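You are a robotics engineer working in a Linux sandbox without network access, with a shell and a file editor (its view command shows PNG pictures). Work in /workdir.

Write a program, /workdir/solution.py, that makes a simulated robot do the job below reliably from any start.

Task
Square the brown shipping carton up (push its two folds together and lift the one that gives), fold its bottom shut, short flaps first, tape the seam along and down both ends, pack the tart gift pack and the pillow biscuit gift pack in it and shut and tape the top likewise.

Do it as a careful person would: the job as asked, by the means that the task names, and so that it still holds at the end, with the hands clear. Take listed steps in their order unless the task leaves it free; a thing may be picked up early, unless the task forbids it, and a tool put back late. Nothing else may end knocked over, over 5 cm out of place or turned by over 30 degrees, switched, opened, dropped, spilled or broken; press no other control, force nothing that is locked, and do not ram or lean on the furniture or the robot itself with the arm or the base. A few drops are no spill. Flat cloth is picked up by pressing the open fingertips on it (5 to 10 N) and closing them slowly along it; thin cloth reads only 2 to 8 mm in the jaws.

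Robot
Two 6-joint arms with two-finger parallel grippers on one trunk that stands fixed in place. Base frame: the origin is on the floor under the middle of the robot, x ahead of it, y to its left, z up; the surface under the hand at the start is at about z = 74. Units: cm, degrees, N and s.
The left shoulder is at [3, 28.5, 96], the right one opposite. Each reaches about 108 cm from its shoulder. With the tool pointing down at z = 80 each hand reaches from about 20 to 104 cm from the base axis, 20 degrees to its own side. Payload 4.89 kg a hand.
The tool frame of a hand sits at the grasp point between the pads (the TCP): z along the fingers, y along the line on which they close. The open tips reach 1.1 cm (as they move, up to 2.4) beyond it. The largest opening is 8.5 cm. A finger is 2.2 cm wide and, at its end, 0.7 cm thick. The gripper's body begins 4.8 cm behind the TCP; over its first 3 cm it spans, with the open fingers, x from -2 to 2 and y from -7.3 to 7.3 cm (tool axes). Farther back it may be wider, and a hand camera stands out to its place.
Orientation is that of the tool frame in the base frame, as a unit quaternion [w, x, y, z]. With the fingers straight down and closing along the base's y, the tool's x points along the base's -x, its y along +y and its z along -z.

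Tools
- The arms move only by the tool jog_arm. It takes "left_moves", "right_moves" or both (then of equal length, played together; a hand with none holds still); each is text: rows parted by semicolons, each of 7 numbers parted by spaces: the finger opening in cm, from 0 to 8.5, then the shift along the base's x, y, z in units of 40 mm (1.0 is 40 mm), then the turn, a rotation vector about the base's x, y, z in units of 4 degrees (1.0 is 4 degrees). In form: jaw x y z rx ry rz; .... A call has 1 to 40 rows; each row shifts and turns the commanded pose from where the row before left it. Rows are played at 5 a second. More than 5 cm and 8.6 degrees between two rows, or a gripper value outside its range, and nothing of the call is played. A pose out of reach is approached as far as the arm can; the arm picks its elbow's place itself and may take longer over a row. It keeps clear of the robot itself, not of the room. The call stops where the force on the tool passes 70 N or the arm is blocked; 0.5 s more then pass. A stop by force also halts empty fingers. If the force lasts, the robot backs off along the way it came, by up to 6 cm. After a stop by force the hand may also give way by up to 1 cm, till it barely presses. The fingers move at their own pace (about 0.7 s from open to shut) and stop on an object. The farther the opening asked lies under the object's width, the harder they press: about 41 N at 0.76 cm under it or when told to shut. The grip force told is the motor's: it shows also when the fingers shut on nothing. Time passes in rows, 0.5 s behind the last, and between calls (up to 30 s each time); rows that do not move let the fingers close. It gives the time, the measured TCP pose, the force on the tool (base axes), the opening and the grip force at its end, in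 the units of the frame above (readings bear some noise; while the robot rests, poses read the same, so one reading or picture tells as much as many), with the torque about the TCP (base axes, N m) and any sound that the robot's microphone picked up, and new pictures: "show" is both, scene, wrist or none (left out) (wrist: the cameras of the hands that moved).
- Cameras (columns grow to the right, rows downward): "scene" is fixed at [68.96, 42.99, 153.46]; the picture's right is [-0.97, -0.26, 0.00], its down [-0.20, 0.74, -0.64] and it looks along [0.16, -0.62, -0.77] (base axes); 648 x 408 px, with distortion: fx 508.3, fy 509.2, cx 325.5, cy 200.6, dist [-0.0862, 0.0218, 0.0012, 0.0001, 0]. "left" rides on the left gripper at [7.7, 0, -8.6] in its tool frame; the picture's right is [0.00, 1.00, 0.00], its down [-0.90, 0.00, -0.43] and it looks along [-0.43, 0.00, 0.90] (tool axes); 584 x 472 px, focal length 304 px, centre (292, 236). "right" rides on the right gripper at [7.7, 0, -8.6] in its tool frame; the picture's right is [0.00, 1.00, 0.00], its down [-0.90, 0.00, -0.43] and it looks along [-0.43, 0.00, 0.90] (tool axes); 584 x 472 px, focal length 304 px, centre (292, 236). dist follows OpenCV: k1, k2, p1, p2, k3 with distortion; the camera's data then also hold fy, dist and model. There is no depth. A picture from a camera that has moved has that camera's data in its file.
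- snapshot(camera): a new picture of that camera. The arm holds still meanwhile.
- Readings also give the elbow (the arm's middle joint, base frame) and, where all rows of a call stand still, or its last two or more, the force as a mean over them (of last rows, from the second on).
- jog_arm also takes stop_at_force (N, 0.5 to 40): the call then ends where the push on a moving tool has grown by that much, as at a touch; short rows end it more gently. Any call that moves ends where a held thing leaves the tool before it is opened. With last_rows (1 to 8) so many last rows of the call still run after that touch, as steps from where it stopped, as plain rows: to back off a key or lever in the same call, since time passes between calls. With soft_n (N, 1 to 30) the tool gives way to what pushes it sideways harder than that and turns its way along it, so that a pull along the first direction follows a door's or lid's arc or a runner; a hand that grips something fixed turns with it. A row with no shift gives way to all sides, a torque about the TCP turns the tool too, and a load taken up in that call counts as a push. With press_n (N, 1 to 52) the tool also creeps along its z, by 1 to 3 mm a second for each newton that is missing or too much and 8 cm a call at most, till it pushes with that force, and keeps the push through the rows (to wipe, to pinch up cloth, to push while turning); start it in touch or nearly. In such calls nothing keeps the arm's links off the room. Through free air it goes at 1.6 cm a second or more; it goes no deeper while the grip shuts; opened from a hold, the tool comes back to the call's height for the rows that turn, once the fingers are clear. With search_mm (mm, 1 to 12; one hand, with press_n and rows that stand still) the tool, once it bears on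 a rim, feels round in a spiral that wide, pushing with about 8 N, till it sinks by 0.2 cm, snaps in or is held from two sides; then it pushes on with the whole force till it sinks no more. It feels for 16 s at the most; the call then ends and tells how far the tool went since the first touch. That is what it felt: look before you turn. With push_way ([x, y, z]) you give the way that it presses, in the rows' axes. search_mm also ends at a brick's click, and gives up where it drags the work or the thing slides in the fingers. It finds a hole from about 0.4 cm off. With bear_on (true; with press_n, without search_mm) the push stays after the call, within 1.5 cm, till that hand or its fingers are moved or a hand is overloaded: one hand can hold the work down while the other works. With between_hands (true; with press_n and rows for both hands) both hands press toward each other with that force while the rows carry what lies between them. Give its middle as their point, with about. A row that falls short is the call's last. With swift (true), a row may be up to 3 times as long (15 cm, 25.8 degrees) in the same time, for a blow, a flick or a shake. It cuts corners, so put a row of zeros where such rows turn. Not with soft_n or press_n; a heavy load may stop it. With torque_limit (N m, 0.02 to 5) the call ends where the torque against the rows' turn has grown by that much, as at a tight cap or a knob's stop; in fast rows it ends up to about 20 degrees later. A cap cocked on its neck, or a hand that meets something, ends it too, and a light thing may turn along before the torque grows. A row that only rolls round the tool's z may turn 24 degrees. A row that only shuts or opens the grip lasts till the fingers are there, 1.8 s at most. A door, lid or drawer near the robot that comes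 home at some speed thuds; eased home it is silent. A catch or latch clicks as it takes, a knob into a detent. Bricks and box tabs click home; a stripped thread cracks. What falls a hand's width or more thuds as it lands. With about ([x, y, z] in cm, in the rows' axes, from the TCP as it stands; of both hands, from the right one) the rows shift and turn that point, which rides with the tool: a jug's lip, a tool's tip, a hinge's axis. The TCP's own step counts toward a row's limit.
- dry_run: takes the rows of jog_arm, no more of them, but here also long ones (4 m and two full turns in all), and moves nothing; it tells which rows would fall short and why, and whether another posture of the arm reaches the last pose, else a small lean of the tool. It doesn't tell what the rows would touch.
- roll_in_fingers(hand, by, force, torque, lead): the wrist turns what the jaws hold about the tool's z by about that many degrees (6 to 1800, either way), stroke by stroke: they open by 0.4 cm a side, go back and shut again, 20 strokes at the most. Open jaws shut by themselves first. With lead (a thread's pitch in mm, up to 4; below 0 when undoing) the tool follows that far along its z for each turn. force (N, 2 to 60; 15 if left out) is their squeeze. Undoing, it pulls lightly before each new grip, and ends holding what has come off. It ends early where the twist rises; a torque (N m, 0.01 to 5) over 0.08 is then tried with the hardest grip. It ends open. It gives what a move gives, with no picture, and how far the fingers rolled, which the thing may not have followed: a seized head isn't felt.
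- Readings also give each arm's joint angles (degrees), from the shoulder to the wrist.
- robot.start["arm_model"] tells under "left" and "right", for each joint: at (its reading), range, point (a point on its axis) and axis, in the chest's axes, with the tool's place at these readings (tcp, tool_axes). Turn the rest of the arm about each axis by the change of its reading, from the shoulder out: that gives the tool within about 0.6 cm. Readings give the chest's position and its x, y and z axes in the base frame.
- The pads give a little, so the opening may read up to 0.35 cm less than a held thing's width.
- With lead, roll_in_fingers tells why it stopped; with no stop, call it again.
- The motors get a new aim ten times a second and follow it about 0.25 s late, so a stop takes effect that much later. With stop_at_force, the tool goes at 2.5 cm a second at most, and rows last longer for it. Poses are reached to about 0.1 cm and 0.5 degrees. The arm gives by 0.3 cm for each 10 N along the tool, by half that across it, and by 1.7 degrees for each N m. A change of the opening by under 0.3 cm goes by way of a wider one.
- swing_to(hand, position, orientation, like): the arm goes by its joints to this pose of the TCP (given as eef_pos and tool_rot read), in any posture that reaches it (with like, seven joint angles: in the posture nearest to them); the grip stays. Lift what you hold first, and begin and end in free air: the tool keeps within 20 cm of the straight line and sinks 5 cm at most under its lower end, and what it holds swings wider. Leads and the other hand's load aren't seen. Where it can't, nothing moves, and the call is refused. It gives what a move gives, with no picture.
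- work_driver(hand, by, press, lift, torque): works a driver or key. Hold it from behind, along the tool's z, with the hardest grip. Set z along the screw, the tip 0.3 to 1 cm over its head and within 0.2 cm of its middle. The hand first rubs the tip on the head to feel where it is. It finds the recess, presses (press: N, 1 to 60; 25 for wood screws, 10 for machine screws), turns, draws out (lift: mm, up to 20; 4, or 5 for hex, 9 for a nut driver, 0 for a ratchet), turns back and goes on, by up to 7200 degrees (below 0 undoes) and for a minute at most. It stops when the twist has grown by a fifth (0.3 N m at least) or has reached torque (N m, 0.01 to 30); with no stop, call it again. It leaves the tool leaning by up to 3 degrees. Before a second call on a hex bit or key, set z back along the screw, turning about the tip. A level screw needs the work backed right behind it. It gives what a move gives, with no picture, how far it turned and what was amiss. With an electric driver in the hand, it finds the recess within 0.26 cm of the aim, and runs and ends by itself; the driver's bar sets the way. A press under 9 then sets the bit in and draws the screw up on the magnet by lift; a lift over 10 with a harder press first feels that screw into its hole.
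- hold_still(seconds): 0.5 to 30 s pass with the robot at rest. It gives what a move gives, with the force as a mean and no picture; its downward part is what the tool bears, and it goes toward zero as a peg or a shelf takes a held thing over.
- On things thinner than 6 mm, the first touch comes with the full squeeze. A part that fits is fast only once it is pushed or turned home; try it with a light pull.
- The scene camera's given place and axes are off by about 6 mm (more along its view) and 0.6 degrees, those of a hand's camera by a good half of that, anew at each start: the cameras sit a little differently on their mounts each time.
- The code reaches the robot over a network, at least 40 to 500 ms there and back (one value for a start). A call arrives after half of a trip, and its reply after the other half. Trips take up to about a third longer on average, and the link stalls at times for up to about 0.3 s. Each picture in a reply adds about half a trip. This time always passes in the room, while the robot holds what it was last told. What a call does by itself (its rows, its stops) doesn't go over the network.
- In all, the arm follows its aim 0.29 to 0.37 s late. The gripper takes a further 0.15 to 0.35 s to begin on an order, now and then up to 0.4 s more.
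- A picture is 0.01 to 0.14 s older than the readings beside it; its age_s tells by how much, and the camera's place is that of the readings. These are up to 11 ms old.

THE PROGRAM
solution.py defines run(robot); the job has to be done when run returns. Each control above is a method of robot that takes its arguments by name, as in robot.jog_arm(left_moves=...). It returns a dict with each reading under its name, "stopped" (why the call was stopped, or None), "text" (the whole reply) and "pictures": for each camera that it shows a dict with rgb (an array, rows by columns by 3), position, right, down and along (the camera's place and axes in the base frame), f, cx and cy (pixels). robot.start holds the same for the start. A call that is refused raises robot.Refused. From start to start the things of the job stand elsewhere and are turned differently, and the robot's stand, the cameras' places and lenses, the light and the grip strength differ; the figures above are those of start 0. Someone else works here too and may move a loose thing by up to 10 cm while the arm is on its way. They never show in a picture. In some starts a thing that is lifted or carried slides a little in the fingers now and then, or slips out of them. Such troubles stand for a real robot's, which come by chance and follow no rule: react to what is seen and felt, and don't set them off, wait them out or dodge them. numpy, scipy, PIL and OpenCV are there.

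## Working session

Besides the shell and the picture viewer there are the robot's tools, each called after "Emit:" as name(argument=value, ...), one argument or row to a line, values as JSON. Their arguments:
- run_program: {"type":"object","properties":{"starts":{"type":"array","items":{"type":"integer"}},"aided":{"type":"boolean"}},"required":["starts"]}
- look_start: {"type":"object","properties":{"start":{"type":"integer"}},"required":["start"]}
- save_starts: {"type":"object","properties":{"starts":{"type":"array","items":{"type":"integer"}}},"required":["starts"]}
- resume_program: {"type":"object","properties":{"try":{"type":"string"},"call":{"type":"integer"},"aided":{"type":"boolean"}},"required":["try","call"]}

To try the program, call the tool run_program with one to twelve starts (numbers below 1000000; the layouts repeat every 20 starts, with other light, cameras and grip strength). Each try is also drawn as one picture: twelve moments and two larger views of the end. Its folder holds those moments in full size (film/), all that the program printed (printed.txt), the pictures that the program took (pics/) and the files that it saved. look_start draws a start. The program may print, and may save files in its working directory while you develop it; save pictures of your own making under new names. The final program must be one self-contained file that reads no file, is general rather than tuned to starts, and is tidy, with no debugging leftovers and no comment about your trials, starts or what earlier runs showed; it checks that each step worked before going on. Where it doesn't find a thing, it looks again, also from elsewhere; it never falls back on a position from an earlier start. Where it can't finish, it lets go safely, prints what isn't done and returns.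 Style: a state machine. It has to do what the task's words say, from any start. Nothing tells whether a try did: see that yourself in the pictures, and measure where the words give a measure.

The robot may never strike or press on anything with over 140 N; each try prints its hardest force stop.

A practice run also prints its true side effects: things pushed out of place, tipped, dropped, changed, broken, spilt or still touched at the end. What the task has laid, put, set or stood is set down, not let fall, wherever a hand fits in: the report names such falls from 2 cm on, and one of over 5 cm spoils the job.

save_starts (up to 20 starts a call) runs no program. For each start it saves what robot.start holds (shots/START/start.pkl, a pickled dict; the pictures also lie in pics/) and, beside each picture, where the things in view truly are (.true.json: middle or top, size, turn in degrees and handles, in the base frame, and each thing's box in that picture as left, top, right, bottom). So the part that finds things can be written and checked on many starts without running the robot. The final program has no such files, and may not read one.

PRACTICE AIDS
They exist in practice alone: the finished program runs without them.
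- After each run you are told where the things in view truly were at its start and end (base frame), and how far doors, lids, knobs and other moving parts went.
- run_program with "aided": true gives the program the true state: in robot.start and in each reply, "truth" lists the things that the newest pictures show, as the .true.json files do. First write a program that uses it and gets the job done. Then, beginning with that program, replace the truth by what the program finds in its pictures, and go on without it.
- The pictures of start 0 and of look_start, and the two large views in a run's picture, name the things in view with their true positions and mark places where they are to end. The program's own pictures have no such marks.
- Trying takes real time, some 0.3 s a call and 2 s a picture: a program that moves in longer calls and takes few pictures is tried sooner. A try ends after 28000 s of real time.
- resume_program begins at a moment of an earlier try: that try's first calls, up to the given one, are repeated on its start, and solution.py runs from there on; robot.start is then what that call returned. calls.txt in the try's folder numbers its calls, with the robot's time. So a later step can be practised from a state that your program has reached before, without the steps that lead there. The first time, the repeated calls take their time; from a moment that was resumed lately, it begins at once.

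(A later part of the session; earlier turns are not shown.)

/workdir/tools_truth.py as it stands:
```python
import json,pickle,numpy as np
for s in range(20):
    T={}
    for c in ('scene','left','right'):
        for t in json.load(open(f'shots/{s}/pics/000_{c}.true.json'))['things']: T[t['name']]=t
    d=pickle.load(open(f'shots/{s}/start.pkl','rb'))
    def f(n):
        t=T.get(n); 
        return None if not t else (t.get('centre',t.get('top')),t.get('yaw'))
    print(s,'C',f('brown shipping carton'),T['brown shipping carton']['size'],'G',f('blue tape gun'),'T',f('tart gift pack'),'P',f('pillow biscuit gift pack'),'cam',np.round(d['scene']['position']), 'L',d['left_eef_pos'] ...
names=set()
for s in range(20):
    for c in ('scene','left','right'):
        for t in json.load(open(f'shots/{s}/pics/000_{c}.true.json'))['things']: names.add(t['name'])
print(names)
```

```bash
cd /workdir; sed -i "s/d\['scene'\]/d['pictures']['scene']/" tools_truth.py; python3 tools_truth.py; python3 -c "
import pickle
d=pickle.load(open('shots/0/start.pkl','rb')); print(d.keys())"
```

```text
0 C ([89.2, -16.5, 74.2], -124.0) [20.0, 10.1, 0.4] G ([79.3, -49.5, 76.9], 2.0) T ([71.5, 0.3, 75.9], 172.0) P ([93.7, 0.8, 75.9], -11.0) cam [ 69.  43. 153.] L [59.13, 16.56, 100.04] R [62.9, -35.23, 105.65]
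1 C ([83.2, -11.7, 74.2], -87.0) [20.0, 10.1, 0.4] G ([74.3, -44.5, 76.9], 2.0) T ([74.5, 9.0, 75.9], -145.0) P ([90.3, 10.5, 75.9], -37.0) cam [ -3.  49. 169.] L [61.69, 26.74, 104.81] R [67.93, -28.29, 101.13]
2 C ([65.5, -19.4, 74.2], -90.0) [20.0, 10.1, 0.4] G ([64.3, -54.5, 76.9], 2.0) T ([59.0, -0.4, 75.9], 1.0) P ([77.1, -0.5, 75.9], -107.0) cam [ 46.  -5. 176.] L [68.62, 16.91, 98.5] R [63.67, -37.86, 103.79]
3 C ([78.1, -11.1, 74.2], -76.0) [20.0, 10.1, 0.4] G ([79.3, -44.5, 76.9], 2.0) T ([75.8, 5.2, 75.9], 11.0) P ([93.3, 8.4, 75.9], -1.0) cam [ 49. -18. 173.] L [54.28, 14.0, 101.37] R [69.87, -38.23, 104.97]
4 C ([78.2, -9.6, 74.2], -92.0) [20.0, 10.1, 0.4] G ([79.3, -44.5, 76.9], 2.0) T ([80.6, 12.1, 75.9], 10.0) P ([97.6, 5.2, 75.9], 177.0) cam [ 38.  29. 158.] L [67.81, 23.52, 98.75] R [60.75, -21.11, 99.1]
5 C ([75.2, -24.7, 74.2], -1.0) [20.0, 10.1, 0.4] G ([79.4, -54.5, 76.9], 2.0) T ([70.9, -0.8, 75.9], 73.0) P ([88.9, -1.4, 75.9], 69.0) cam [ 64.  45. 154.] L [63.88, 16.3, 105.03] R [59.8, -38.97, 99.05]
6 C ([73.8, -6.7, 74.2], -111.0) [20.0, 10.1, 0.4] G ([69.3, -39.5, 76.9], 2.0) T ([61.7, 13.9, 75.9], -120.0) P ([85.8, 13.5, 75.9], 132.0) cam [ -6.  52. 225.] L [51.6, 21.9, 105.42] R [64.63, -26.96, 107.49]
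7 C ([67.1, -9.9, 74.2], -84.0) [20.0, 10.1, 0.4] G ([69.3, -44.5, 76.9], 2.0) T ([68.1, 9.1, 75.9], 105.0) P ([88.5, 5.2, 75.9], -4.0) cam [ 35.  -0. 167.] L [62.43, 19.02, 106.06] R [59.73, -21.84, 101.92]
8 C ([65.8, -10.7, 74.2], -80.0) [20.0, 10.1, 0.4] G ([64.3, -44.5, 76.9], 2.0) T ([59.1, 8.3, 75.9], -1.0) P ([76.8, 8.1, 75.9], -154.0) cam [ 53.   5. 173.] L [69.78, 28.55, 98.59] R [67.98, -38.92, 105.41]
9 C ([82.0, -13.8, 74.2], -81.0) [20.0, 10.1, 0.4] G ([79.3, -49.5, 76.9], 2.0) T ([75.3, 7.1, 75.9], -178.0) P ([96.7, 6.0, 75.9], 119.0) cam [ 64. -21. 177.] L [63.74, 17.46, 101.97] R [60.62, -32.43, 103.48]
10 C ([73.2, -21.6, 74.2], -78.0) [20.0, 10.1, 0.4] G ([79.4, -54.5, 76.9], 2.0) T ([71.9, -1.6, 75.9], -90.0) P ([93.2, 2.0, 75.9], 173.0) cam [ 43.  -7. 169.] L [67.76, 18.78, 98.34] R [57.07, -36.3, 105.38]
11 C ([60.9, -6.2, 74.2], -71.0) [20.0, 10.1, 0.4] G ([64.3, -39.5, 76.9], 2.0) T ([59.3, 15.3, 75.9], 84.0) P ([83.4, 13.9, 75.9], 75.0) cam [ 20.  36. 157.] L [55.88, 23.64, 108.14] R [61.87, -21.8, 103.32]
12 C ([81.9, -6.7, 74.2], -69.0) [20.0, 10.1, 0.4] G ([74.4, -39.5, 76.9], 2.0) T ([64.7, 12.2, 75.9], 125.0) P ([91.6, 14.9, 75.9], -8.0) cam [ 62. -11. 179.] L [66.38, 34.57, 106.88] R [53.27, -17.44, 108.05]
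13 C ([72.4, -16.4, 74.2], -84.0) [20.0, 10.1, 0.4] G ([74.3, -49.5, 76.9], 2.0) T ([70.9, 6.0, 75.9], 141.0) P ([95.9, 4.2, 75.9], 25.0) cam [ 61.  41. 159.] L [64.83, 22.12, 97.93] R [56.89, -32.75, 104.41]
14 C ([74.1, -11.4, 74.2], -94.0) [20.0, 10.1, 0.4] G ([79.3, -44.5, 76.9], 2.0) T ([74.3, 9.2, 75.9], -20.0) P ([92.2, 9.7, 75.9], 128.0) cam [ 67.  49. 153.] L [59.62, 18.08, 101.55] R [61.66, -28.63, 100.83]
15 C ([63.1, -1.3, 74.2], -87.0) [20.0, 10.1, 0.4] G ([69.3, -39.5, 76.9], 2.0) T ([71.2, 16.2, 75.9], -14.0) P ([86.6, 9.4, 75.9], 25.0) cam [ 41. -17. 175.] L [62.06, 29.97, 107.3] R [66.66, -29.35, 99.21]
16 C ([74.9, -10.6, 74.2], -96.0) [20.0, 10.1, 0.4] G ([79.3, -44.5, 76.9], 2.0) T ([69.6, 9.6, 75.9], 93.0) P ([92.8, 10.7, 75.9], 161.0) cam [ 55.  85. 170.] L [57.36, 24.17, 107.67] R [56.56, -29.74, 107.47]
17 C ([74.7, -17.0, 74.2], -77.0) [20.0, 10.1, 0.4] G ([74.3, -49.5, 76.9], 2.0) T ([67.9, 3.3, 75.9], -22.0) P ([86.9, 3.2, 75.9], 105.0) cam [ 45.   6. 169.] L [52.25, 20.35, 102.23] R [60.96, -38.22, 107.18]
18 C ([72.3, -9.5, 74.2], -92.0) [20.0, 10.1, 0.4] G ([69.3, -44.5, 76.9], 2.0) T ([61.7, 8.8, 75.9], -37.0) P ([86.9, 8.5, 75.9], 117.0) cam [ 29.  61. 136.] L [69.38, 27.27, 103.02] R [55.99, -22.4, 99.21]
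19 C ([76.4, -8.3, 74.2], -91.0) [20.0, 10.1, 0.4] G ([74.3, -44.5, 76.9], 2.0) T ([73.0, 10.5, 75.9], 12.0) P ([91.5, 10.1, 75.9], 178.0) cam [ 60.   1. 172.] L [67.52, 28.17, 99.03] R [68.01, -32.33, 105.63]
{'pillow biscuit gift pack', 'brown shipping carton back bottom flap', 'brown shipping carton right wall', 'brown shipping carton front top flap', 'carton leaflet', 'brown shipping carton back wall', 'brown shipping carton right bottom flap', 'brown shipping carton inside', 'tart gift pack', 'blue tape gun', 'brown shipping carton left top flap', 'brown shipping carton back top flap', 'brown shipping carton left bottom flap', 'brown shipping carton front bottom flap', 'brown shipping carton', 'brown shipping carton left wall'}
dict_keys(['stopped', 'text', 't', 'left_eef_pos', 'left_tool_rot', 'left_wrist_force', 'left_torque', 'left_gripper_width', 'left_grip_force', 'left_joint angles', 'left_elbow', 'right_eef_pos', 'right_tool_rot', 'right_wrist_force', 'right_torque', 'right_gripper_width', 'right_grip_force', 'right_joint angles', 'right_elbow', 'chest position', 'chest axes', 'pictures', 'arm_model'])
```

View /workdir/v/card.png

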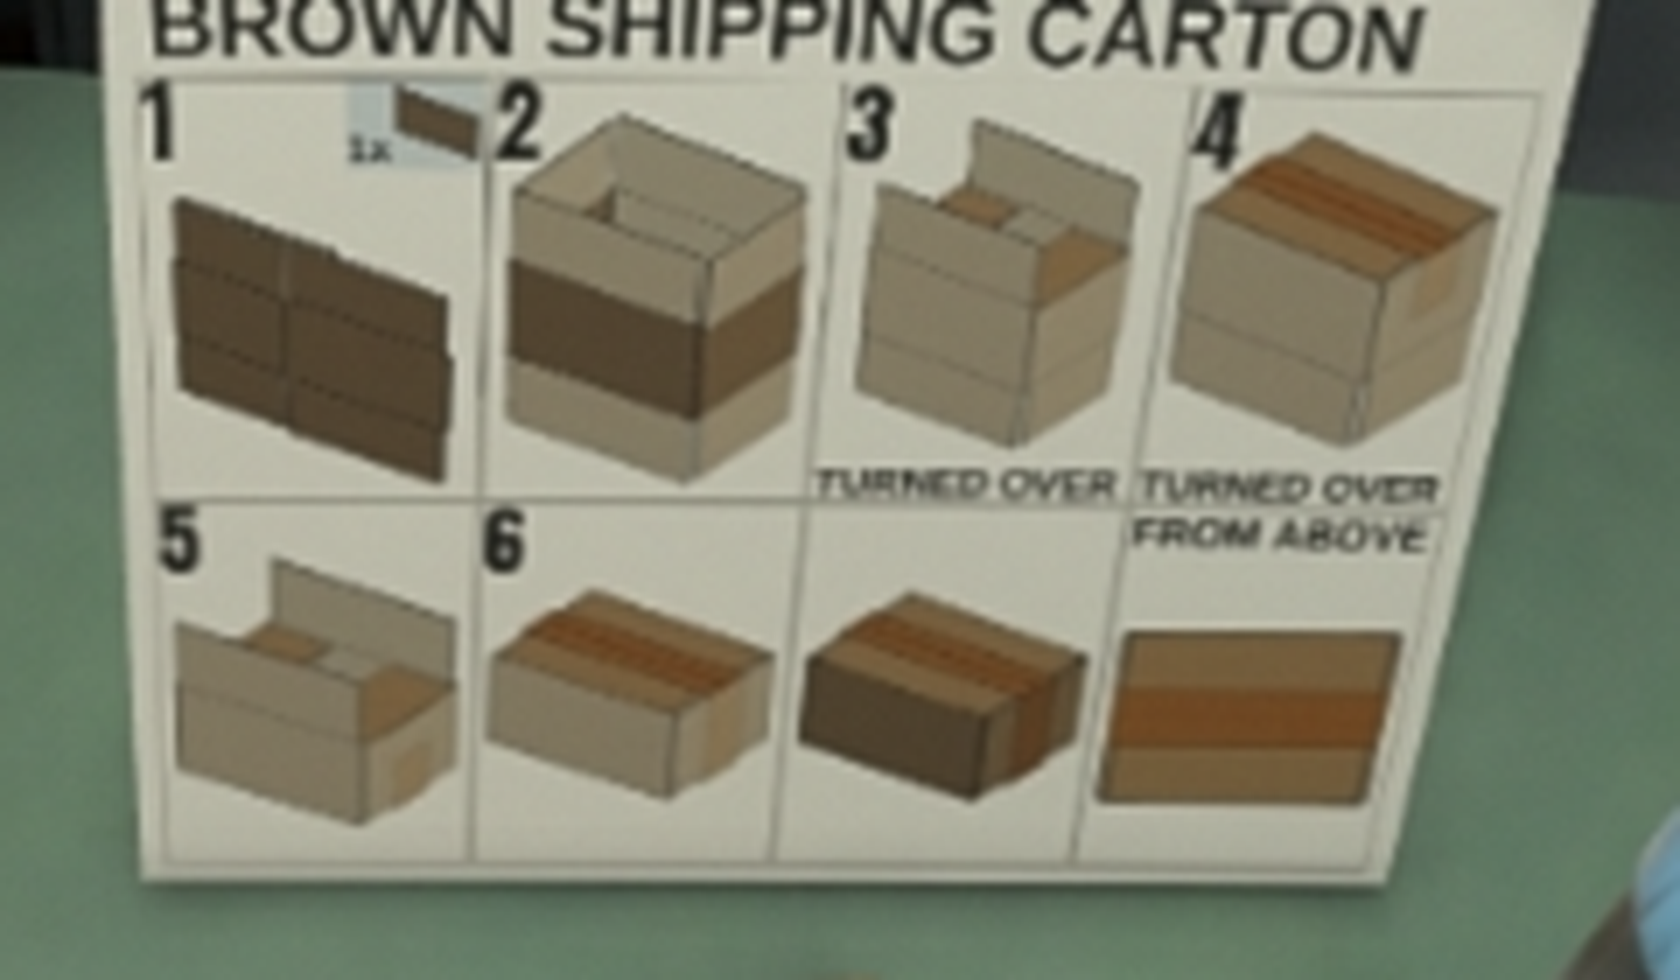

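View /workdir/v/gun.png

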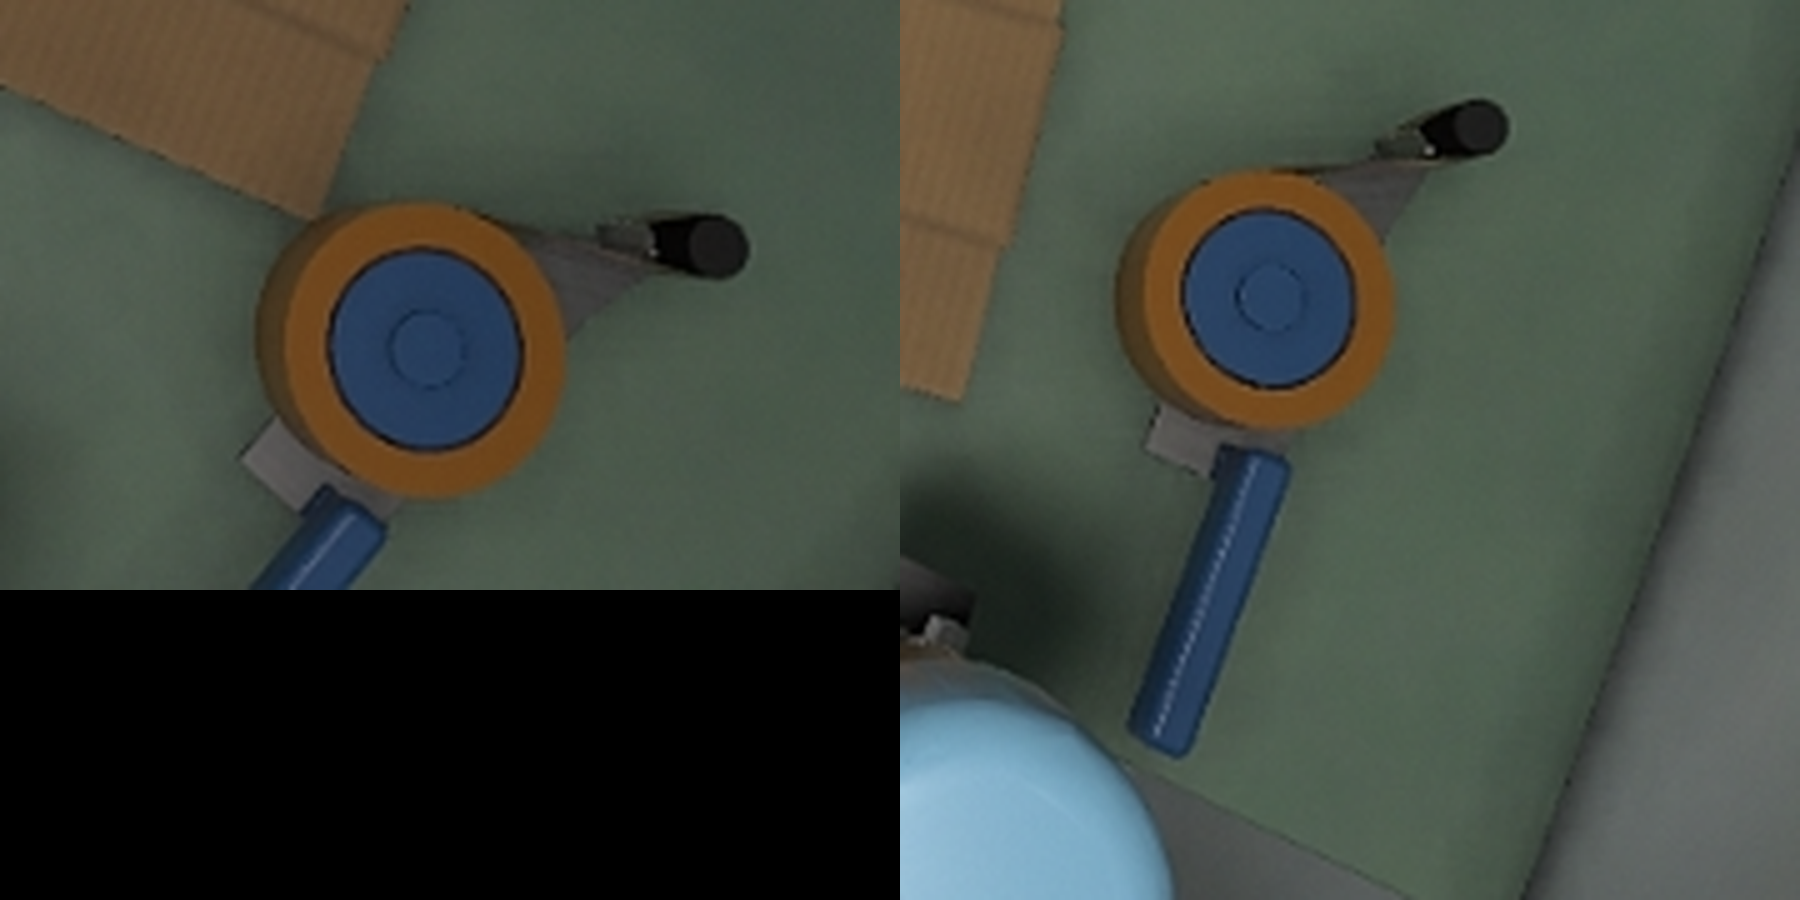

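```bash
mkdir -p /workdir/dev && cd /workdir && cat > dev/lib.py <<'E'
import numpy as np, json, pickle, os
from scipy.spatial.transform import Rotation as Rot
np.set_printoptions(precision=2, suppress=True, linewidth=160)
A=lambda *v: np.array(v,float)
def unit(v): v=np.asarray(v,float); return v/np.linalg.norm(v)
def q2R(q): return Rot.from_quat([q[1],q[2],q[3],q[0]]).as_matrix()
def R2q(R): q=Rot.from_matrix(R).as_quat(); return [float(q[3]),float(q[0]),float(q[1]),float(q[2])]
def rot(ax,deg): return Rot.from_rotvec(unit(ax)*np.radians(deg)).as_matrix()
def Rz(d): return rot([0,0,1],d)
def Rx(d): return rot([1,0,0],d)
def Ry(d): return rot([0,1,0],d)
def frame(z,y=None,x=None):
    z=unit(z)
    if y is not None:
        y=np.asarray(y,float); y=unit(y-z*(y@z)); x=np.cross(y,z)
    else:
        x=np.asarray(x,float); x=unit(x-z*(x@z)); y=np.cross(z,x)
    return np.stack([x,y,z],1)
DOWN=frame([0,0,-1],[0,1,0])
class Bot:
    def __init__(s,robot):
        s.r=robot; s.last=robot.start; s.n=0; s.truth={}
        s.jaw={h:float(np.clip(robot.start[h+'_gripper_width'],0,8.5)) for h in ('left','right')}
        for h in s.jaw:
            if robot.start[h+'_grip_force']>5: s.jaw[h]=0.
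        s._take(robot.start)
    def _take(s,r):
        if 'left_eef_pos' in r: s.last=r
        for t in r.get('truth') or []: s.truth[t['name'].replace('brown shipping carton','C')]=t
        return r
    def pos(s,h): return np.array(s.last[h+'_eef_pos'],float)
    def R(s,h): return q2R(s.last[h+'_tool_rot'])
    def F(s,h): return np.array(s.last[h+'_wrist_force'],float)
    def rows(s,h,way,n_each):
        p,R,j=s.pos(h),s.R(h),s.jaw[h]; out=[]
        for (p2,R2,j2),n in zip(way,n_each):
            p2=p if p2 is None else np.asarray(p2,float); R2=R if R2 is None else R2; j2=j if j2 is None else j2
            d=(p2-p)/n/4; w=np.degrees(Rot.from_matrix(R2@R.T).as_rotvec())/n/4
            out+=[[j2,*d,*w]]*n; p,R,j=p2,R2,j2
        return out
    def count(s,h,way,step,turn):
        p,R=s.pos(h),s.R(h); ns=[]
        for p2,R2,_ in way:
            p2=p if p2 is None else np.asarray(p2,float); R2=R if R2 is None else R2
            ns.append(max(1,int(np.ceil(np.linalg.norm(p2-p)/step-1e-6)),int(np.ceil(np.degrees(Rot.from_matrix(R2@R.T).magnitude())/turn-1e-6)))); p,R=p2,R2
        return ns
    def go(s,left=None,right=None,step=3.,turn=7.,hold=0,tag='',quiet=False,**kw):
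        ways={}
        for h,w in (('left',left),('right',right)):
            if w is None: continue
            if isinstance(w,tuple): w=[w]
            ways[h]=[tuple(x)+(None,)*(3-len(x)) for x in w]
        m=max(len(w) for w in ways.values())
        for w in ways.values(): w+=[(None,None,None)]*(m-len(w))
        ns=np.max([s.count(h,w,step,turn) for h,w in ways.items()],0)
        rows={h:s.rows(h,w,ns) for h,w in ways.items()}
        for h in rows: rows[h]=rows[h]+[[rows[h][-1][0],0,0,0,0,0,0]]*hold
        N=len(next(iter(rows.values())))
        for i in range(0,N,40):
            a={h+'_moves':';'.join(' '.join('%.4f'%v for v in r) for r in rr[i:i+40]) for h,rr in rows.items()}
            k=dict(kw)
            if i+40<N: k.pop('show',None)
            r=s._take(s.r.jog_arm(**a,**k))
            for h in rows: s.jaw[h]=rows[h][min(N,i+40)-1][0]
            if r['stopped']: break
        if not quiet: s.log(tag,list(rows))
        return r
    def log(s,tag,hs=('left','right')):
        r=s.last
        print('[%s] t=%.1f'%(tag,r['t']),'STOP '+str(r['stopped']) if r['stopped'] else '',*['%s p%s F%s T%s w%.2f'%(h[0].upper(),s.pos(h),np.round(s.F(h),1),np.array(r[h+'_torque']),r[h+'_gripper_width']) for h in hs], s.extra(r))
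    def extra(s,r):
        known=('t:','left_','right_','chest','picture','stopped')
        return ' | '.join(l for l in r['text'].split('\n') if l and not l.startswith(known))[:400]
    def snap(s,cam,name=None):
        r=s._take(s.r.snapshot(camera=cam)); p=r['pictures'][cam]
        if name:
            from PIL import Image
            Image.fromarray(np.asarray(p['rgb']).astype('uint8')).save(name+'.png')
            pickle.dump(dict(pic=p,truth=r.get('truth'),last={k:v for k,v in s.last.items() if k!='pictures'}),open(name+'.pkl','wb'))
        return p
    def state(s,cam='scene',name=None):
        s.truth={}; s.snap(cam,name)
        c=s.truth.get('C')
        print('   STATE',{k:c[k] for k in c if k not in('name','box','size')} if c else None,{k[2:].replace(' flap','').replace('bottom','bot'):t['now'] for k,t in s.truth.items() if 'now' in t})
E
cat > solution.py <<'E'
import sys; sys.path.insert(0,'/workdir/dev')
from lib import *
def run(robot):
    b=Bot(robot)
    print(os.getcwd(), [m for m in dir(robot) if not m.startswith('_')])
    print(list(b.truth))
    r=b.go(right=(A(88,-47,92),DOWN),left=(A(60,30,105),DOWN)); print(r['text']); print(r.keys())
    b.snap('right','g0')
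    b.go(right=(A(96,-50,84),DOWN)); b.snap('right','g1')
    b.go(right=(A(84,-47,86),DOWN)); b.snap('right','g2')
    b.go(right=(A(76,-47,84),DOWN)); b.snap('right','g3')
    b.go(right=(A(76,-47,95),DOWN))
    b.go(right=(A(92,-44,86),Rz(-90)@Ry(-25)@DOWN)); b.snap('right','g4')
    b.go(right=(A(92,-44,95),DOWN))
    b.go(right=(A(92,-54,86),Rz(90)@Ry(-25)@DOWN)); b.snap('right','g5')
    b.go(right=(A(80,-50,100),DOWN))
    b.state()
E
```

```text
(no output)
```

Emit:
run_program(
  starts=[3],
  aided=true,
)

```text
start 3: the program ran to its end; ended at 25 s after 16 calls; force stops 0; side effects: none; picture: runs/002_start3/film.png
truly, at the start (base frame, cm): brown shipping carton middle [78.1, -11.1, 74.2], turned -76.0 degrees; tart gift pack middle [75.8, 5.2, 75.9], turned 11.0 degrees; brown shipping carton inside top [73.8, -12.2, 81.3], turned -76.0 degrees; pillow biscuit gift pack middle [93.3, 8.4, 75.9], turned -1.0 degrees; blue tape gun middle [79.3, -44.5, 76.9], turned 2.0 degrees; brown shipping carton back bottom flap middle [73.1, -26.8, 75.1], turned to 0.0 degrees (shut 90.0, open 0.0); brown shipping carton back wall middle [81.5, -24.7, 75.1], turned to 178.0 degrees (shut 90.0, open 0.0); brown shipping carton left bottom flap middle [69.4, -10.2, 74.8], turned to 0.0 degrees (shut 90.0, open 0.0); brown shipping carton back top flap middle [89.8, -22.7, 75.1], turned to 0.0 degrees (shut 90.0, open 0.0); brown shipping carton front bottom flap middle [69.7, -13.2, 74.2], turned to 0.0 degrees (shut 90.0, open 0.0); brown shipping carton left wall middle [77.4, -8.2, 74.8], turned to 2.0 degrees (shut 90.0, open 0.0)
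truly, at the end (base frame, cm): brown shipping carton middle [78.1, -11.1, 74.2], turned -76.0 degrees; tart gift pack middle [75.8, 5.2, 75.9], turned 11.0 degrees; brown shipping carton inside top [73.8, -12.2, 81.3], turned -76.0 degrees; pillow biscuit gift pack middle [93.3, 8.4, 75.9], turned -1.0 degrees; blue tape gun middle [79.3, -44.5, 76.9], turned 2.0 degrees; brown shipping carton right bottom flap middle [74.2, -29.6, 74.4], turned to -0.0 degrees (shut 90.0, open 0.0); brown shipping carton right wall middle [82.2, -27.7, 74.4], turned to 2.0 degrees (shut 90.0, open 0.0); brown shipping carton back bottom flap middle [73.1, -26.8, 75.1], turned to 0.0 degrees (shut 90.0, open 0.0); brown shipping carton back wall middle [81.5, -24.7, 75.1], turned to 178.0 degrees (shut 90.0, open 0.0); brown shipping carton right top flap middle [90.2, -25.7, 74.4], turned to -0.0 degrees (shut 90.0, open 0.0); brown shipping carton back top flap middle [89.8, -22.7, 75.1], turned to 0.0 degrees (shut 90.0, open 0.0); carton leaflet middle [108.8, -26.8, 87.3], turned -85.0 degrees
truly, parts that move: brown shipping carton back bottom flap turns from 90 (shut) to 0 (open) degrees: 0 at the start, 0 to 0 on the way, 0 at the end; brown shipping carton back wall turns from 90 (shut) to 0 (open) degrees: 178 at the start, 178 to 178 on the way, 178 at the end; brown shipping carton left bottom flap turns from 90 (shut) to 0 (open) degrees: 0 at the start, 0 to 0 on the way, 0 at the end; brown shipping carton back top flap turns from 90 (shut) to 0 (open) degrees: 0 at the start, 0 to 0 on the way, 0 at the end; brown shipping carton front bottom flap turns from 90 (shut) to 0 (open) degrees: 0 at the start, 0 to 0 on the way, 0 at the end; brown shipping carton left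 wall turns from 90 (shut) to 0 (open) degrees: 2 at the start, 2 to 2 on the way, 2 at the end; brown shipping carton front top flap turns from 90 (shut) to 0 (open) degrees: 0 at the start, 0 to 0 on the way, 0 at the end; brown shipping carton left top flap turns from 90 (shut) to 0 (open) degrees: 0 at the start, 0 to 0 on the way, 0 at the end
-0.0002, 0.0002, 1.0]]
dict_keys(['stopped', 'text', 't', 'left_eef_pos', 'left_tool_rot', 'left_wrist_force', 'left_torque', 'left_gripper_width', 'left_grip_force', 'left_joint angles', 'left_elbow', 'right_eef_pos', 'right_tool_rot', 'right_wrist_force', 'right_torque', 'right_gripper_width', 'right_grip_force', 'right_joint angles', 'right_elbow', "left joints allow a turn about the tool's z of", "right joints allow a turn about the tool's z of", 'chest position', 'chest axes', 'truth', 'pictures'])
[] t=4.6 STOP stopped in row 4 (right hand): the arm was blocked; the commanded pose is now the measured one R p[ 93.24 -48.99  86.8 ] F[-0.3 -0.6  0.5] T[-0.02  0.03  0.03] w8.53 right joints allow a turn about the tool's z of: [180.0, -160.0] | the right forearm leant on something, up to 38 N | stops so far: 1
[] t=6.7  R p[ 84.09 -47.01  86.07] F[0.6 1.5 0.3] T[ 0.   -0.03  0.01] w8.53 right joints allow a turn about the tool's z of: [180.0, -160.0] | stops so far: 1
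[] t=8.7  R p[ 75.72 -46.71  83.87] F[-0.2 -0.6 -0.6] T[0.   0.01 0.03] w8.53 right joints allow a turn about the tool's z of: [190.0, -160.0] | stops so far: 1
[] t=10.9  R p[ 76.02 -47.32  95.06] F[ 0.   0.  -0.9] T[ 0.    0.03 -0.03] w8.53 right joints allow a turn about the tool's z of: [190.0, -160.0] | stops so far: 1
[] t=14.6  R p[ 92.02 -43.76  85.92] F[0.4 0.  0. ] T[-0.01  0.02 -0.01] w8.53 right joints allow a turn about the tool's z of: [90.0, -260.0] | stops so far: 1
[] t=18.7  R p[ 92.06 -44.12  95.05] F[0.3 0.1 0.1] T[0.01 0.   0.  ] w8.53 right joints allow a turn about the tool's z of: [180.0, -160.0] | stops so far: 1
[] t=21.5 STOP stopped in row 7 (right hand): the arm was blocked (forearm on something outside); the commanded pose is now the measured one R p[ 92.39 -44.64  92.72] F[-0.8  0.   0.2] T[-0.01  0.03  0.  ] w8.53 right joints allow a turn about the tool's z of: [220.0, -130.0] | the right forearm leant on something, up to 76 N | hardest press of base, trunk or arm so far: 69 N | stops so far: 2
[] t=24.1  R p[ 80.13 -49.59  99.84] F[ 0.5 -0.2 -0.4] T[ 0.04 -0.01 -0.02] w8.53 right joints allow a turn about the tool's z of: [190.0, -150.0] | the right forearm leant on something, up to 27 N | hardest press of base, trunk or arm so far: 69 N | stops so far: 2
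   STATE {'centre': [78.1, -11.1, 74.2], 'yaw': -76.0, 'tilt': 0, 'foot_top_z': [74.0, 74.3]} {'right bot': -0.0, 'right wall': 2.0, 'back bot': 0.0, 'back wall': 178.0, 'right top': -0.0, 'back top': 0.0}
```

```bash
cd /workdir; ls -R runs/002_start3 | head -60; head -c 3000 runs/002_start3/printed.txt; cat runs/002_start3/calls.txt | cut -c1-200; ls
```

```text
runs/002_start3:
calls.txt
film
film.png
g0.pkl
g0.png
g1.pkl
g1.png
g2.pkl
g2.png
g3.pkl
g3.png
g4.pkl
g4.png
g5.pkl
g5.png
pics
printed.txt
solution.py

runs/002_start3/film:
00_0s.png
01_0s.png
02_7s.png
03_7s.png
04_15s.png
05_15s.png
06_22s.png
07_22s.png
08_24s.png
09_24s.png
10_25s.png
11_25s.png

runs/002_start3/pics:
000_left.json
000_left.png
000_right.json
000_right.png
000_scene.json
000_scene.png
002_right.json
002_right.png
004_right.json
004_right.png
007_right.json
007_right.png
009_right.json
009_right.png
013_right.json
013_right.png
017_right.json
017_right.png
019_scene.json
019_scene.png
/workdir/runs/002_start3 ['Refused', 'start']
['C', 'tart gift pack', 'C inside', 'pillow biscuit gift pack', 'blue tape gun', 'C back bottom flap', 'C back wall', 'C left bottom flap', 'C back top flap', 'C front bottom flap', 'C left wall']
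[] t=2.4  L p[ 59.68  29.94 104.9 ] F[ 0.8 -0.4  0.4] T[-0.02  0.   -0.03] w8.52 R p[ 87.89 -46.97  92.06] F[0.9 0.  0.5] T[ 0.   -0.01 -0.03] w8.53 left joints allow a turn about the tool's z of: [170.0, -170.0] | right joints allow a turn about the tool's z of: [180.0, -160.0]
t: 2.4
left_eef_pos: [59.68, 29.94, 104.9]
left_tool_rot: [0.0, 0.0, 1.0, -0.001]
left_wrist_force: [0.8, -0.4, 0.4]
left_torque: [-0.02, 0.0, -0.03]
left_gripper_width: 8.52
left_grip_force: 0.0
left_joint angles: [-1.5, 7.1, 0.0, 96.3, 103.4, 89.9, -1.5]
left_elbow: [11.08, 41.37, 138.21]
right_eef_pos: [87.89, -46.97, 92.06]
right_tool_rot: [-0.001, 0.0, 1.0, -0.001]
right_wrist_force: [0.9, 0.0, 0.5]
right_torque: [0.0, -0.01, -0.03]
right_gripper_width: 8.53
right_grip_force: 0.1
right_joint angles: [-12.9, 49.8, 0.0, 50.8, 100.5, 90.1, -12.9]
right_elbow: [37.72, -48.27, 123.57]
left joints allow a turn about the tool's z of: [170.0, -170.0]
right joints allow a turn about the tool's z of: [180.0, -160.0]
chest position: [-0.01, 0.01, 96.02]
chest axes: [[1.0, 0.0001, 0.0002], [-0.0001, 1.0, -0.0002], [-0.0002, 0.0002, 1.0]]
dict_keys(['stopped', 'text', 't', 'left_eef_pos', 'left_tool_rot', 'left_wrist_force', 'left_torque', 'left_gripper_width', 'left_grip_force', 'left_joint angles', 'left_elbow', 'right_eef_pos', 'right_tool_rot', 'right_wrist_force', 'right_torque', 'right_gripper_width', 'right_grip_force', 'right_joint angles', 'right_elbow', "left joints allow a turn about the tool's z of", "right joints allow a turn about the tool's z of", 'chest position', 'chest axes', 'truth', 'pictures'])
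[] t=4.6 STOP stopped in row 4 (right hand): the arm was blocked; the commanded pose is now the measured one R p[ 93.24 -48.99  86.8 ] F[-0.3 -0.6  0.5] T[-0.02  0.03  0.03] w8.53 right joints allow a turn about the tool's z of: [180.0, -160.0] | the right forearm leant on something, up to 38 N | stops so far: 1
[] t=6.7  R p[ 84.09 -47.01  86.07] F[0.6 1.5 0.3] T[ 0.   -0.03  0.01] w8.53 right joints allow a turn about the tool's z of: [180.0, -160.0] | stops so far: 1
[] t=8.7  R p[ 75.72 -46.71  83.87] F[-0.2 -0.6 -0.6] T[0.   0.01 0.03] w8.53 right joints allow a turn about the tool's z of: [190.0, -160.0] | stops so far: 1
[] t=10.9  R p[ 76.02 -47.32  95.06] F[ 0.   0.  -0.9] T[ 0.    0.03 -0.03] w8.53 right joints allow a turn about the tool's z of: [190.0, -160.0] | stops so far: 1
[] t=14.6  R p[ 92.02 -43.76  85.92] F[0.4 0.  0. ] T[-0.01  0.02 -0.01] w8.53 right joints allow a turn about the tool's z of: [90.0, -260.0] | stops so far: 1
[] t=18.7  R p[ 92.06 -44.12  95.05] F[0.3 0.1 0.1] T[0.01 0.   0.  ] w8.53 right joints allow a turn about the tool's z of: [180.0, -160.0] | stops so far: 1
[] t=21.5 STOP stopped in r1 2.4 s jog_arm
2 2.6 s snapshot
3 4.6 s jog_arm
4 4.8 s snapshot
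5 6.7 s jog_arm
6 7.0 s snapshot
7 8.7 s jog_arm
8 8.9 s snapshot
9 10.9 s jog_arm
10 14.6 s jog_arm
11 14.8 s snapshot
12 18.7 s jog_arm
13 21.5 s jog_arm
14 21.8 s snapshot
15 24.1 s jog_arm
16 24.4 s snapshot
dev
pics
runs
shots
solution.py
start0
tools_truth.py
v
```

View /workdir/runs/002_start3/film.png

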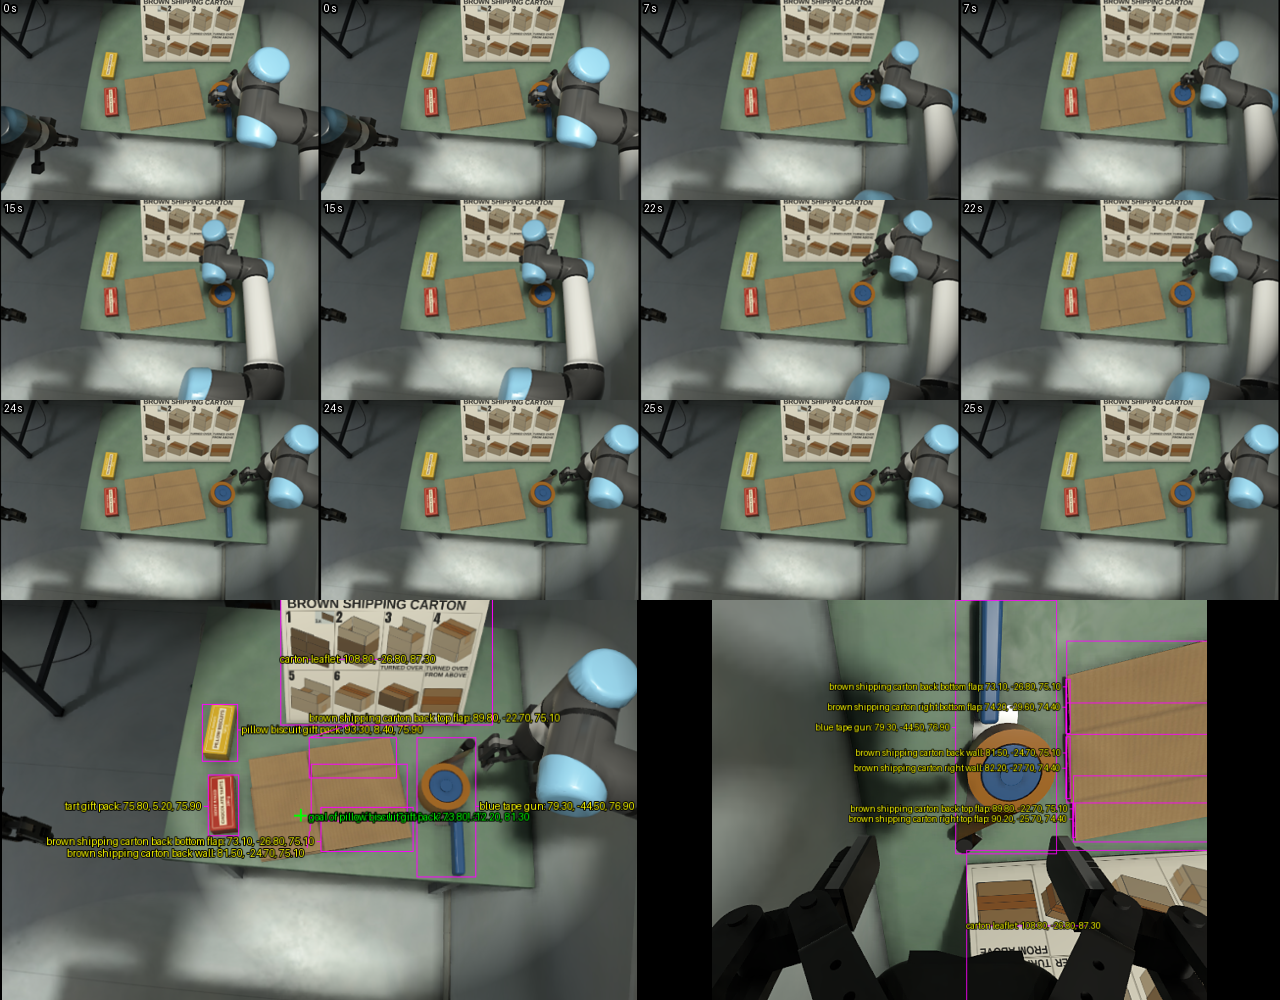

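```bash
cd /workdir; cat > dev/mont.py <<'E'
import sys
from PIL import Image, ImageDraw
def mont(files,out,cols=3,scale=1.0):
    ims=[Image.open(f).convert('RGB') for f in files]
    ims=[i.resize((int(i.width*scale),int(i.height*scale)),Image.LANCZOS) for i in ims]
    w=max(i.width for i in ims); h=max(i.height for i in ims)
    cols=min(cols,len(ims))
    W=Image.new('RGB',(w*cols,h*((len(ims)+cols-1)//cols)))
    for k,(i,f) in enumerate(zip(ims,files)):
        ImageDraw.Draw(i).text((3,3),f.split('/')[-1],fill=(255,255,0)); W.paste(i,((k%cols)*w,(k//cols)*h))
    W.save(out)
if __name__=='__main__':
    mont(sys.argv[3:],'/workdir/v/m.png',int(sys.argv[1]),float(sys.argv[2]))
E
python3 dev/mont.py 3 1 runs/002_start3/g?.png
```

```text
(no output)
```

View /workdir/v/m.png

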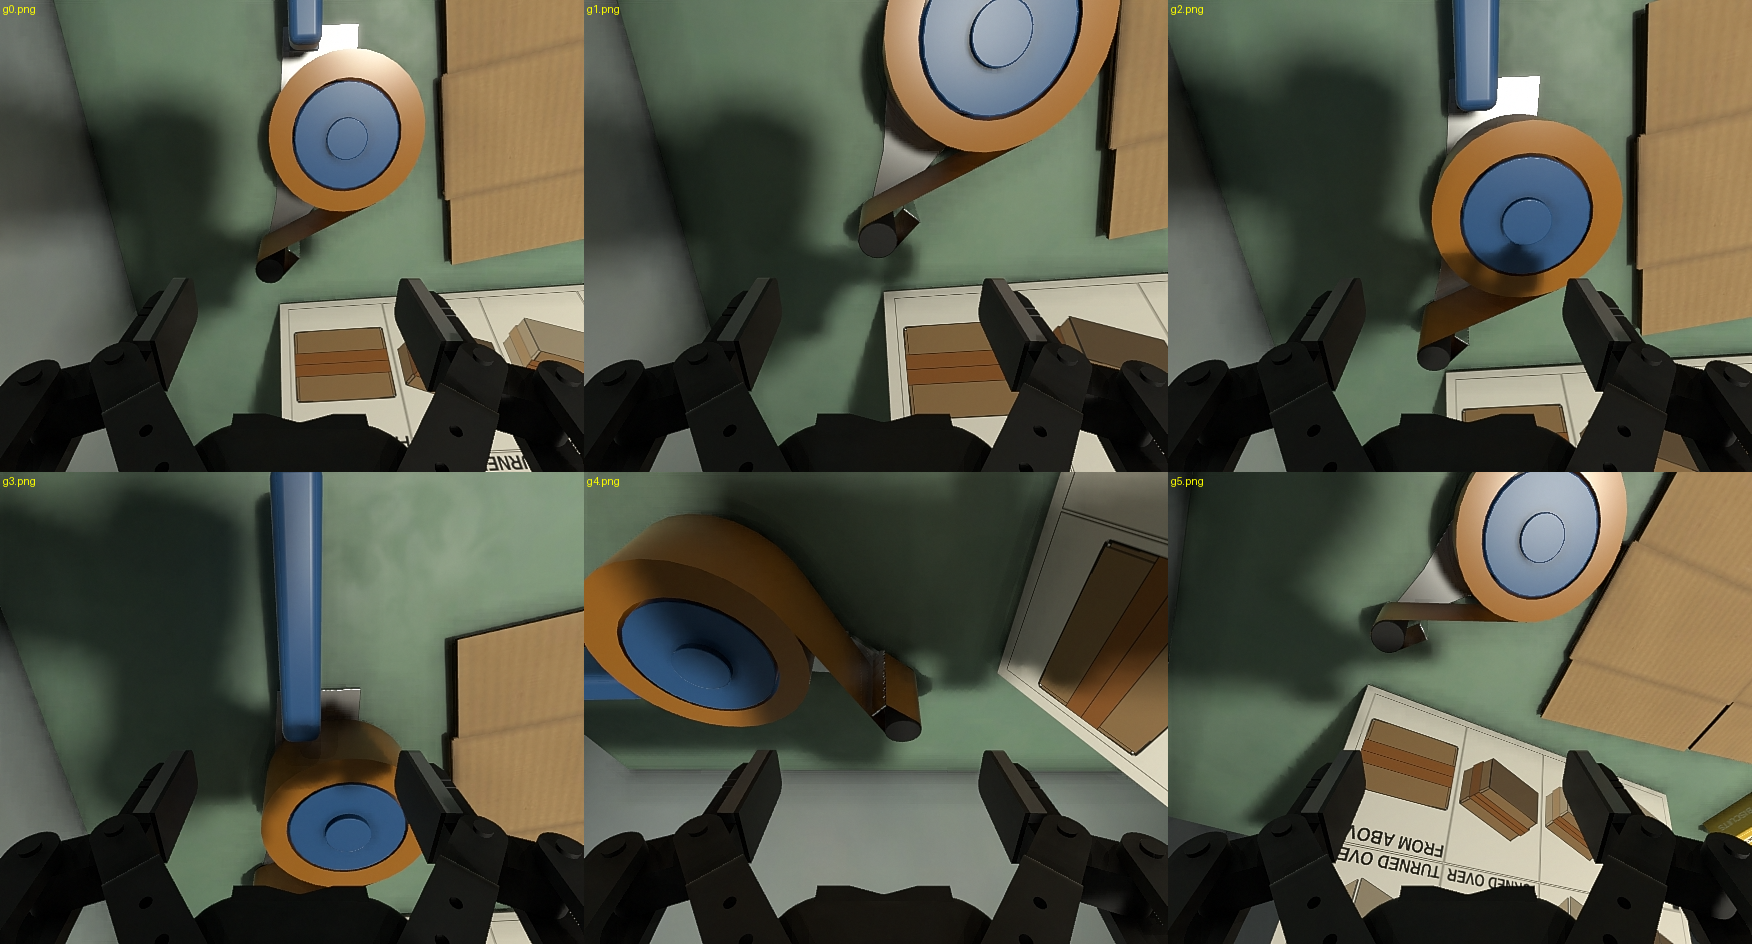

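```bash
cd /workdir; cat > dev/cam.py <<'E'
import numpy as np, cv2, pickle
def ray(p,uv):
    uv=np.atleast_2d(np.asarray(uv,float))
    K=np.array([[p['f'],0,p['cx']],[0,p.get('fy',p['f']),p['cy']],[0,0,1]])
    n=cv2.undistortPoints(uv.reshape(-1,1,2),K,np.asarray(p.get('dist',np.zeros(5)),float)).reshape(-1,2)
    return n[:,:1]*np.asarray(p['right'])+n[:,1:]*np.asarray(p['down'])+np.asarray(p['along'])
def onz(p,uv,z):
    d=ray(p,uv); o=np.asarray(p['position']); return o+d*((z-o[2])/d[:,2])[:,None]
def proj(p,P):
    P=np.asarray(P,float); sh=P.shape[:-1]; d=P.reshape(-1,3)-np.asarray(p['position'])
    z=d@np.asarray(p['along']); x=d@np.asarray(p['right'])/z; y=d@np.asarray(p['down'])/z
    if p.get('dist') is not None:
        k1,k2,p1,p2,k3=p['dist']; r=x*x+y*y; g=1+k1*r+k2*r*r+k3*r**3
        x,y=x*g+2*p1*x*y+p2*(r+2*x*x),y*g+p1*(r+2*y*y)+2*p2*x*y
    return np.stack([p['f']*x+p['cx'],p.get('fy',p['f'])*y+p['cy']],-1).reshape(*sh,2)
def ortho(p,x0,x1,y0,y1,z,res,grid=0):
    # up in the picture = +x, left = +y
    xs=np.arange(x1,x0,-res); ys=np.arange(y1,y0,-res)
    X,Y=np.meshgrid(xs,ys,indexing='ij'); uv=proj(p,np.stack([X,Y,X*0+z],-1)).astype('float32')
    im=cv2.remap(np.asarray(p['rgb']).astype('uint8'),uv[...,0],uv[...,1],cv2.INTER_CUBIC)
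    if grid:
        o=im.copy()
        for x in np.arange(np.ceil(x0/grid)*grid,x1,grid):
            r=int(round((x1-x)/res)); cv2.line(o,(0,r),(im.shape[1],r),(255,255,0),1); cv2.putText(im,'%g'%x,(0,r),0,.4,(255,255,255))
        for y in np.arange(np.ceil(y0/grid)*grid,y1,grid):
            c=int(round((y1-y)/res)); cv2.line(o,(c,0),(c,im.shape[0]),(255,255,0),1); cv2.putText(im,'%g'%y,(c,10),0,.4,(255,255,255))
        im=cv2.addWeighted(o,.3,im,.7,0)
    return im
def load(f): return pickle.load(open(f,'rb'))['pic']
E
python3 -c "
import sys; sys.path.insert(0,'dev')
from cam import *
from PIL import Image
a=ortho(load('runs/002_start3/g1.pkl'),84,98,-54,-42,79.6,.02,1)
b=ortho(load('runs/002_start3/g5.pkl'),84,98,-54,-42,79.6,.02,1)
c=np.array(Image.open('runs/002_start3/g4.png').crop((230,140,380,290)).resize((700,700),Image.LANCZOS))
Image.fromarray(np.clip(np.hstack([a,b,c[:a.shape[0]]])*1.5,0,255).astype('uint8')).save('v/m.png')
d=pickle.load(open('shots/3/start.pkl','rb'))
e=ortho(d['pictures']['scene'],45,140,-80,30,74,.12,5)
f=ortho(load('runs/002_start3/g2.pkl'),60,98,-58,-34,79.0,.048,2)
Image.fromarray(np.hstack([e,f[:e.shape[0]]])).save('v/m2.png')
"
```

```text
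(no output)
```

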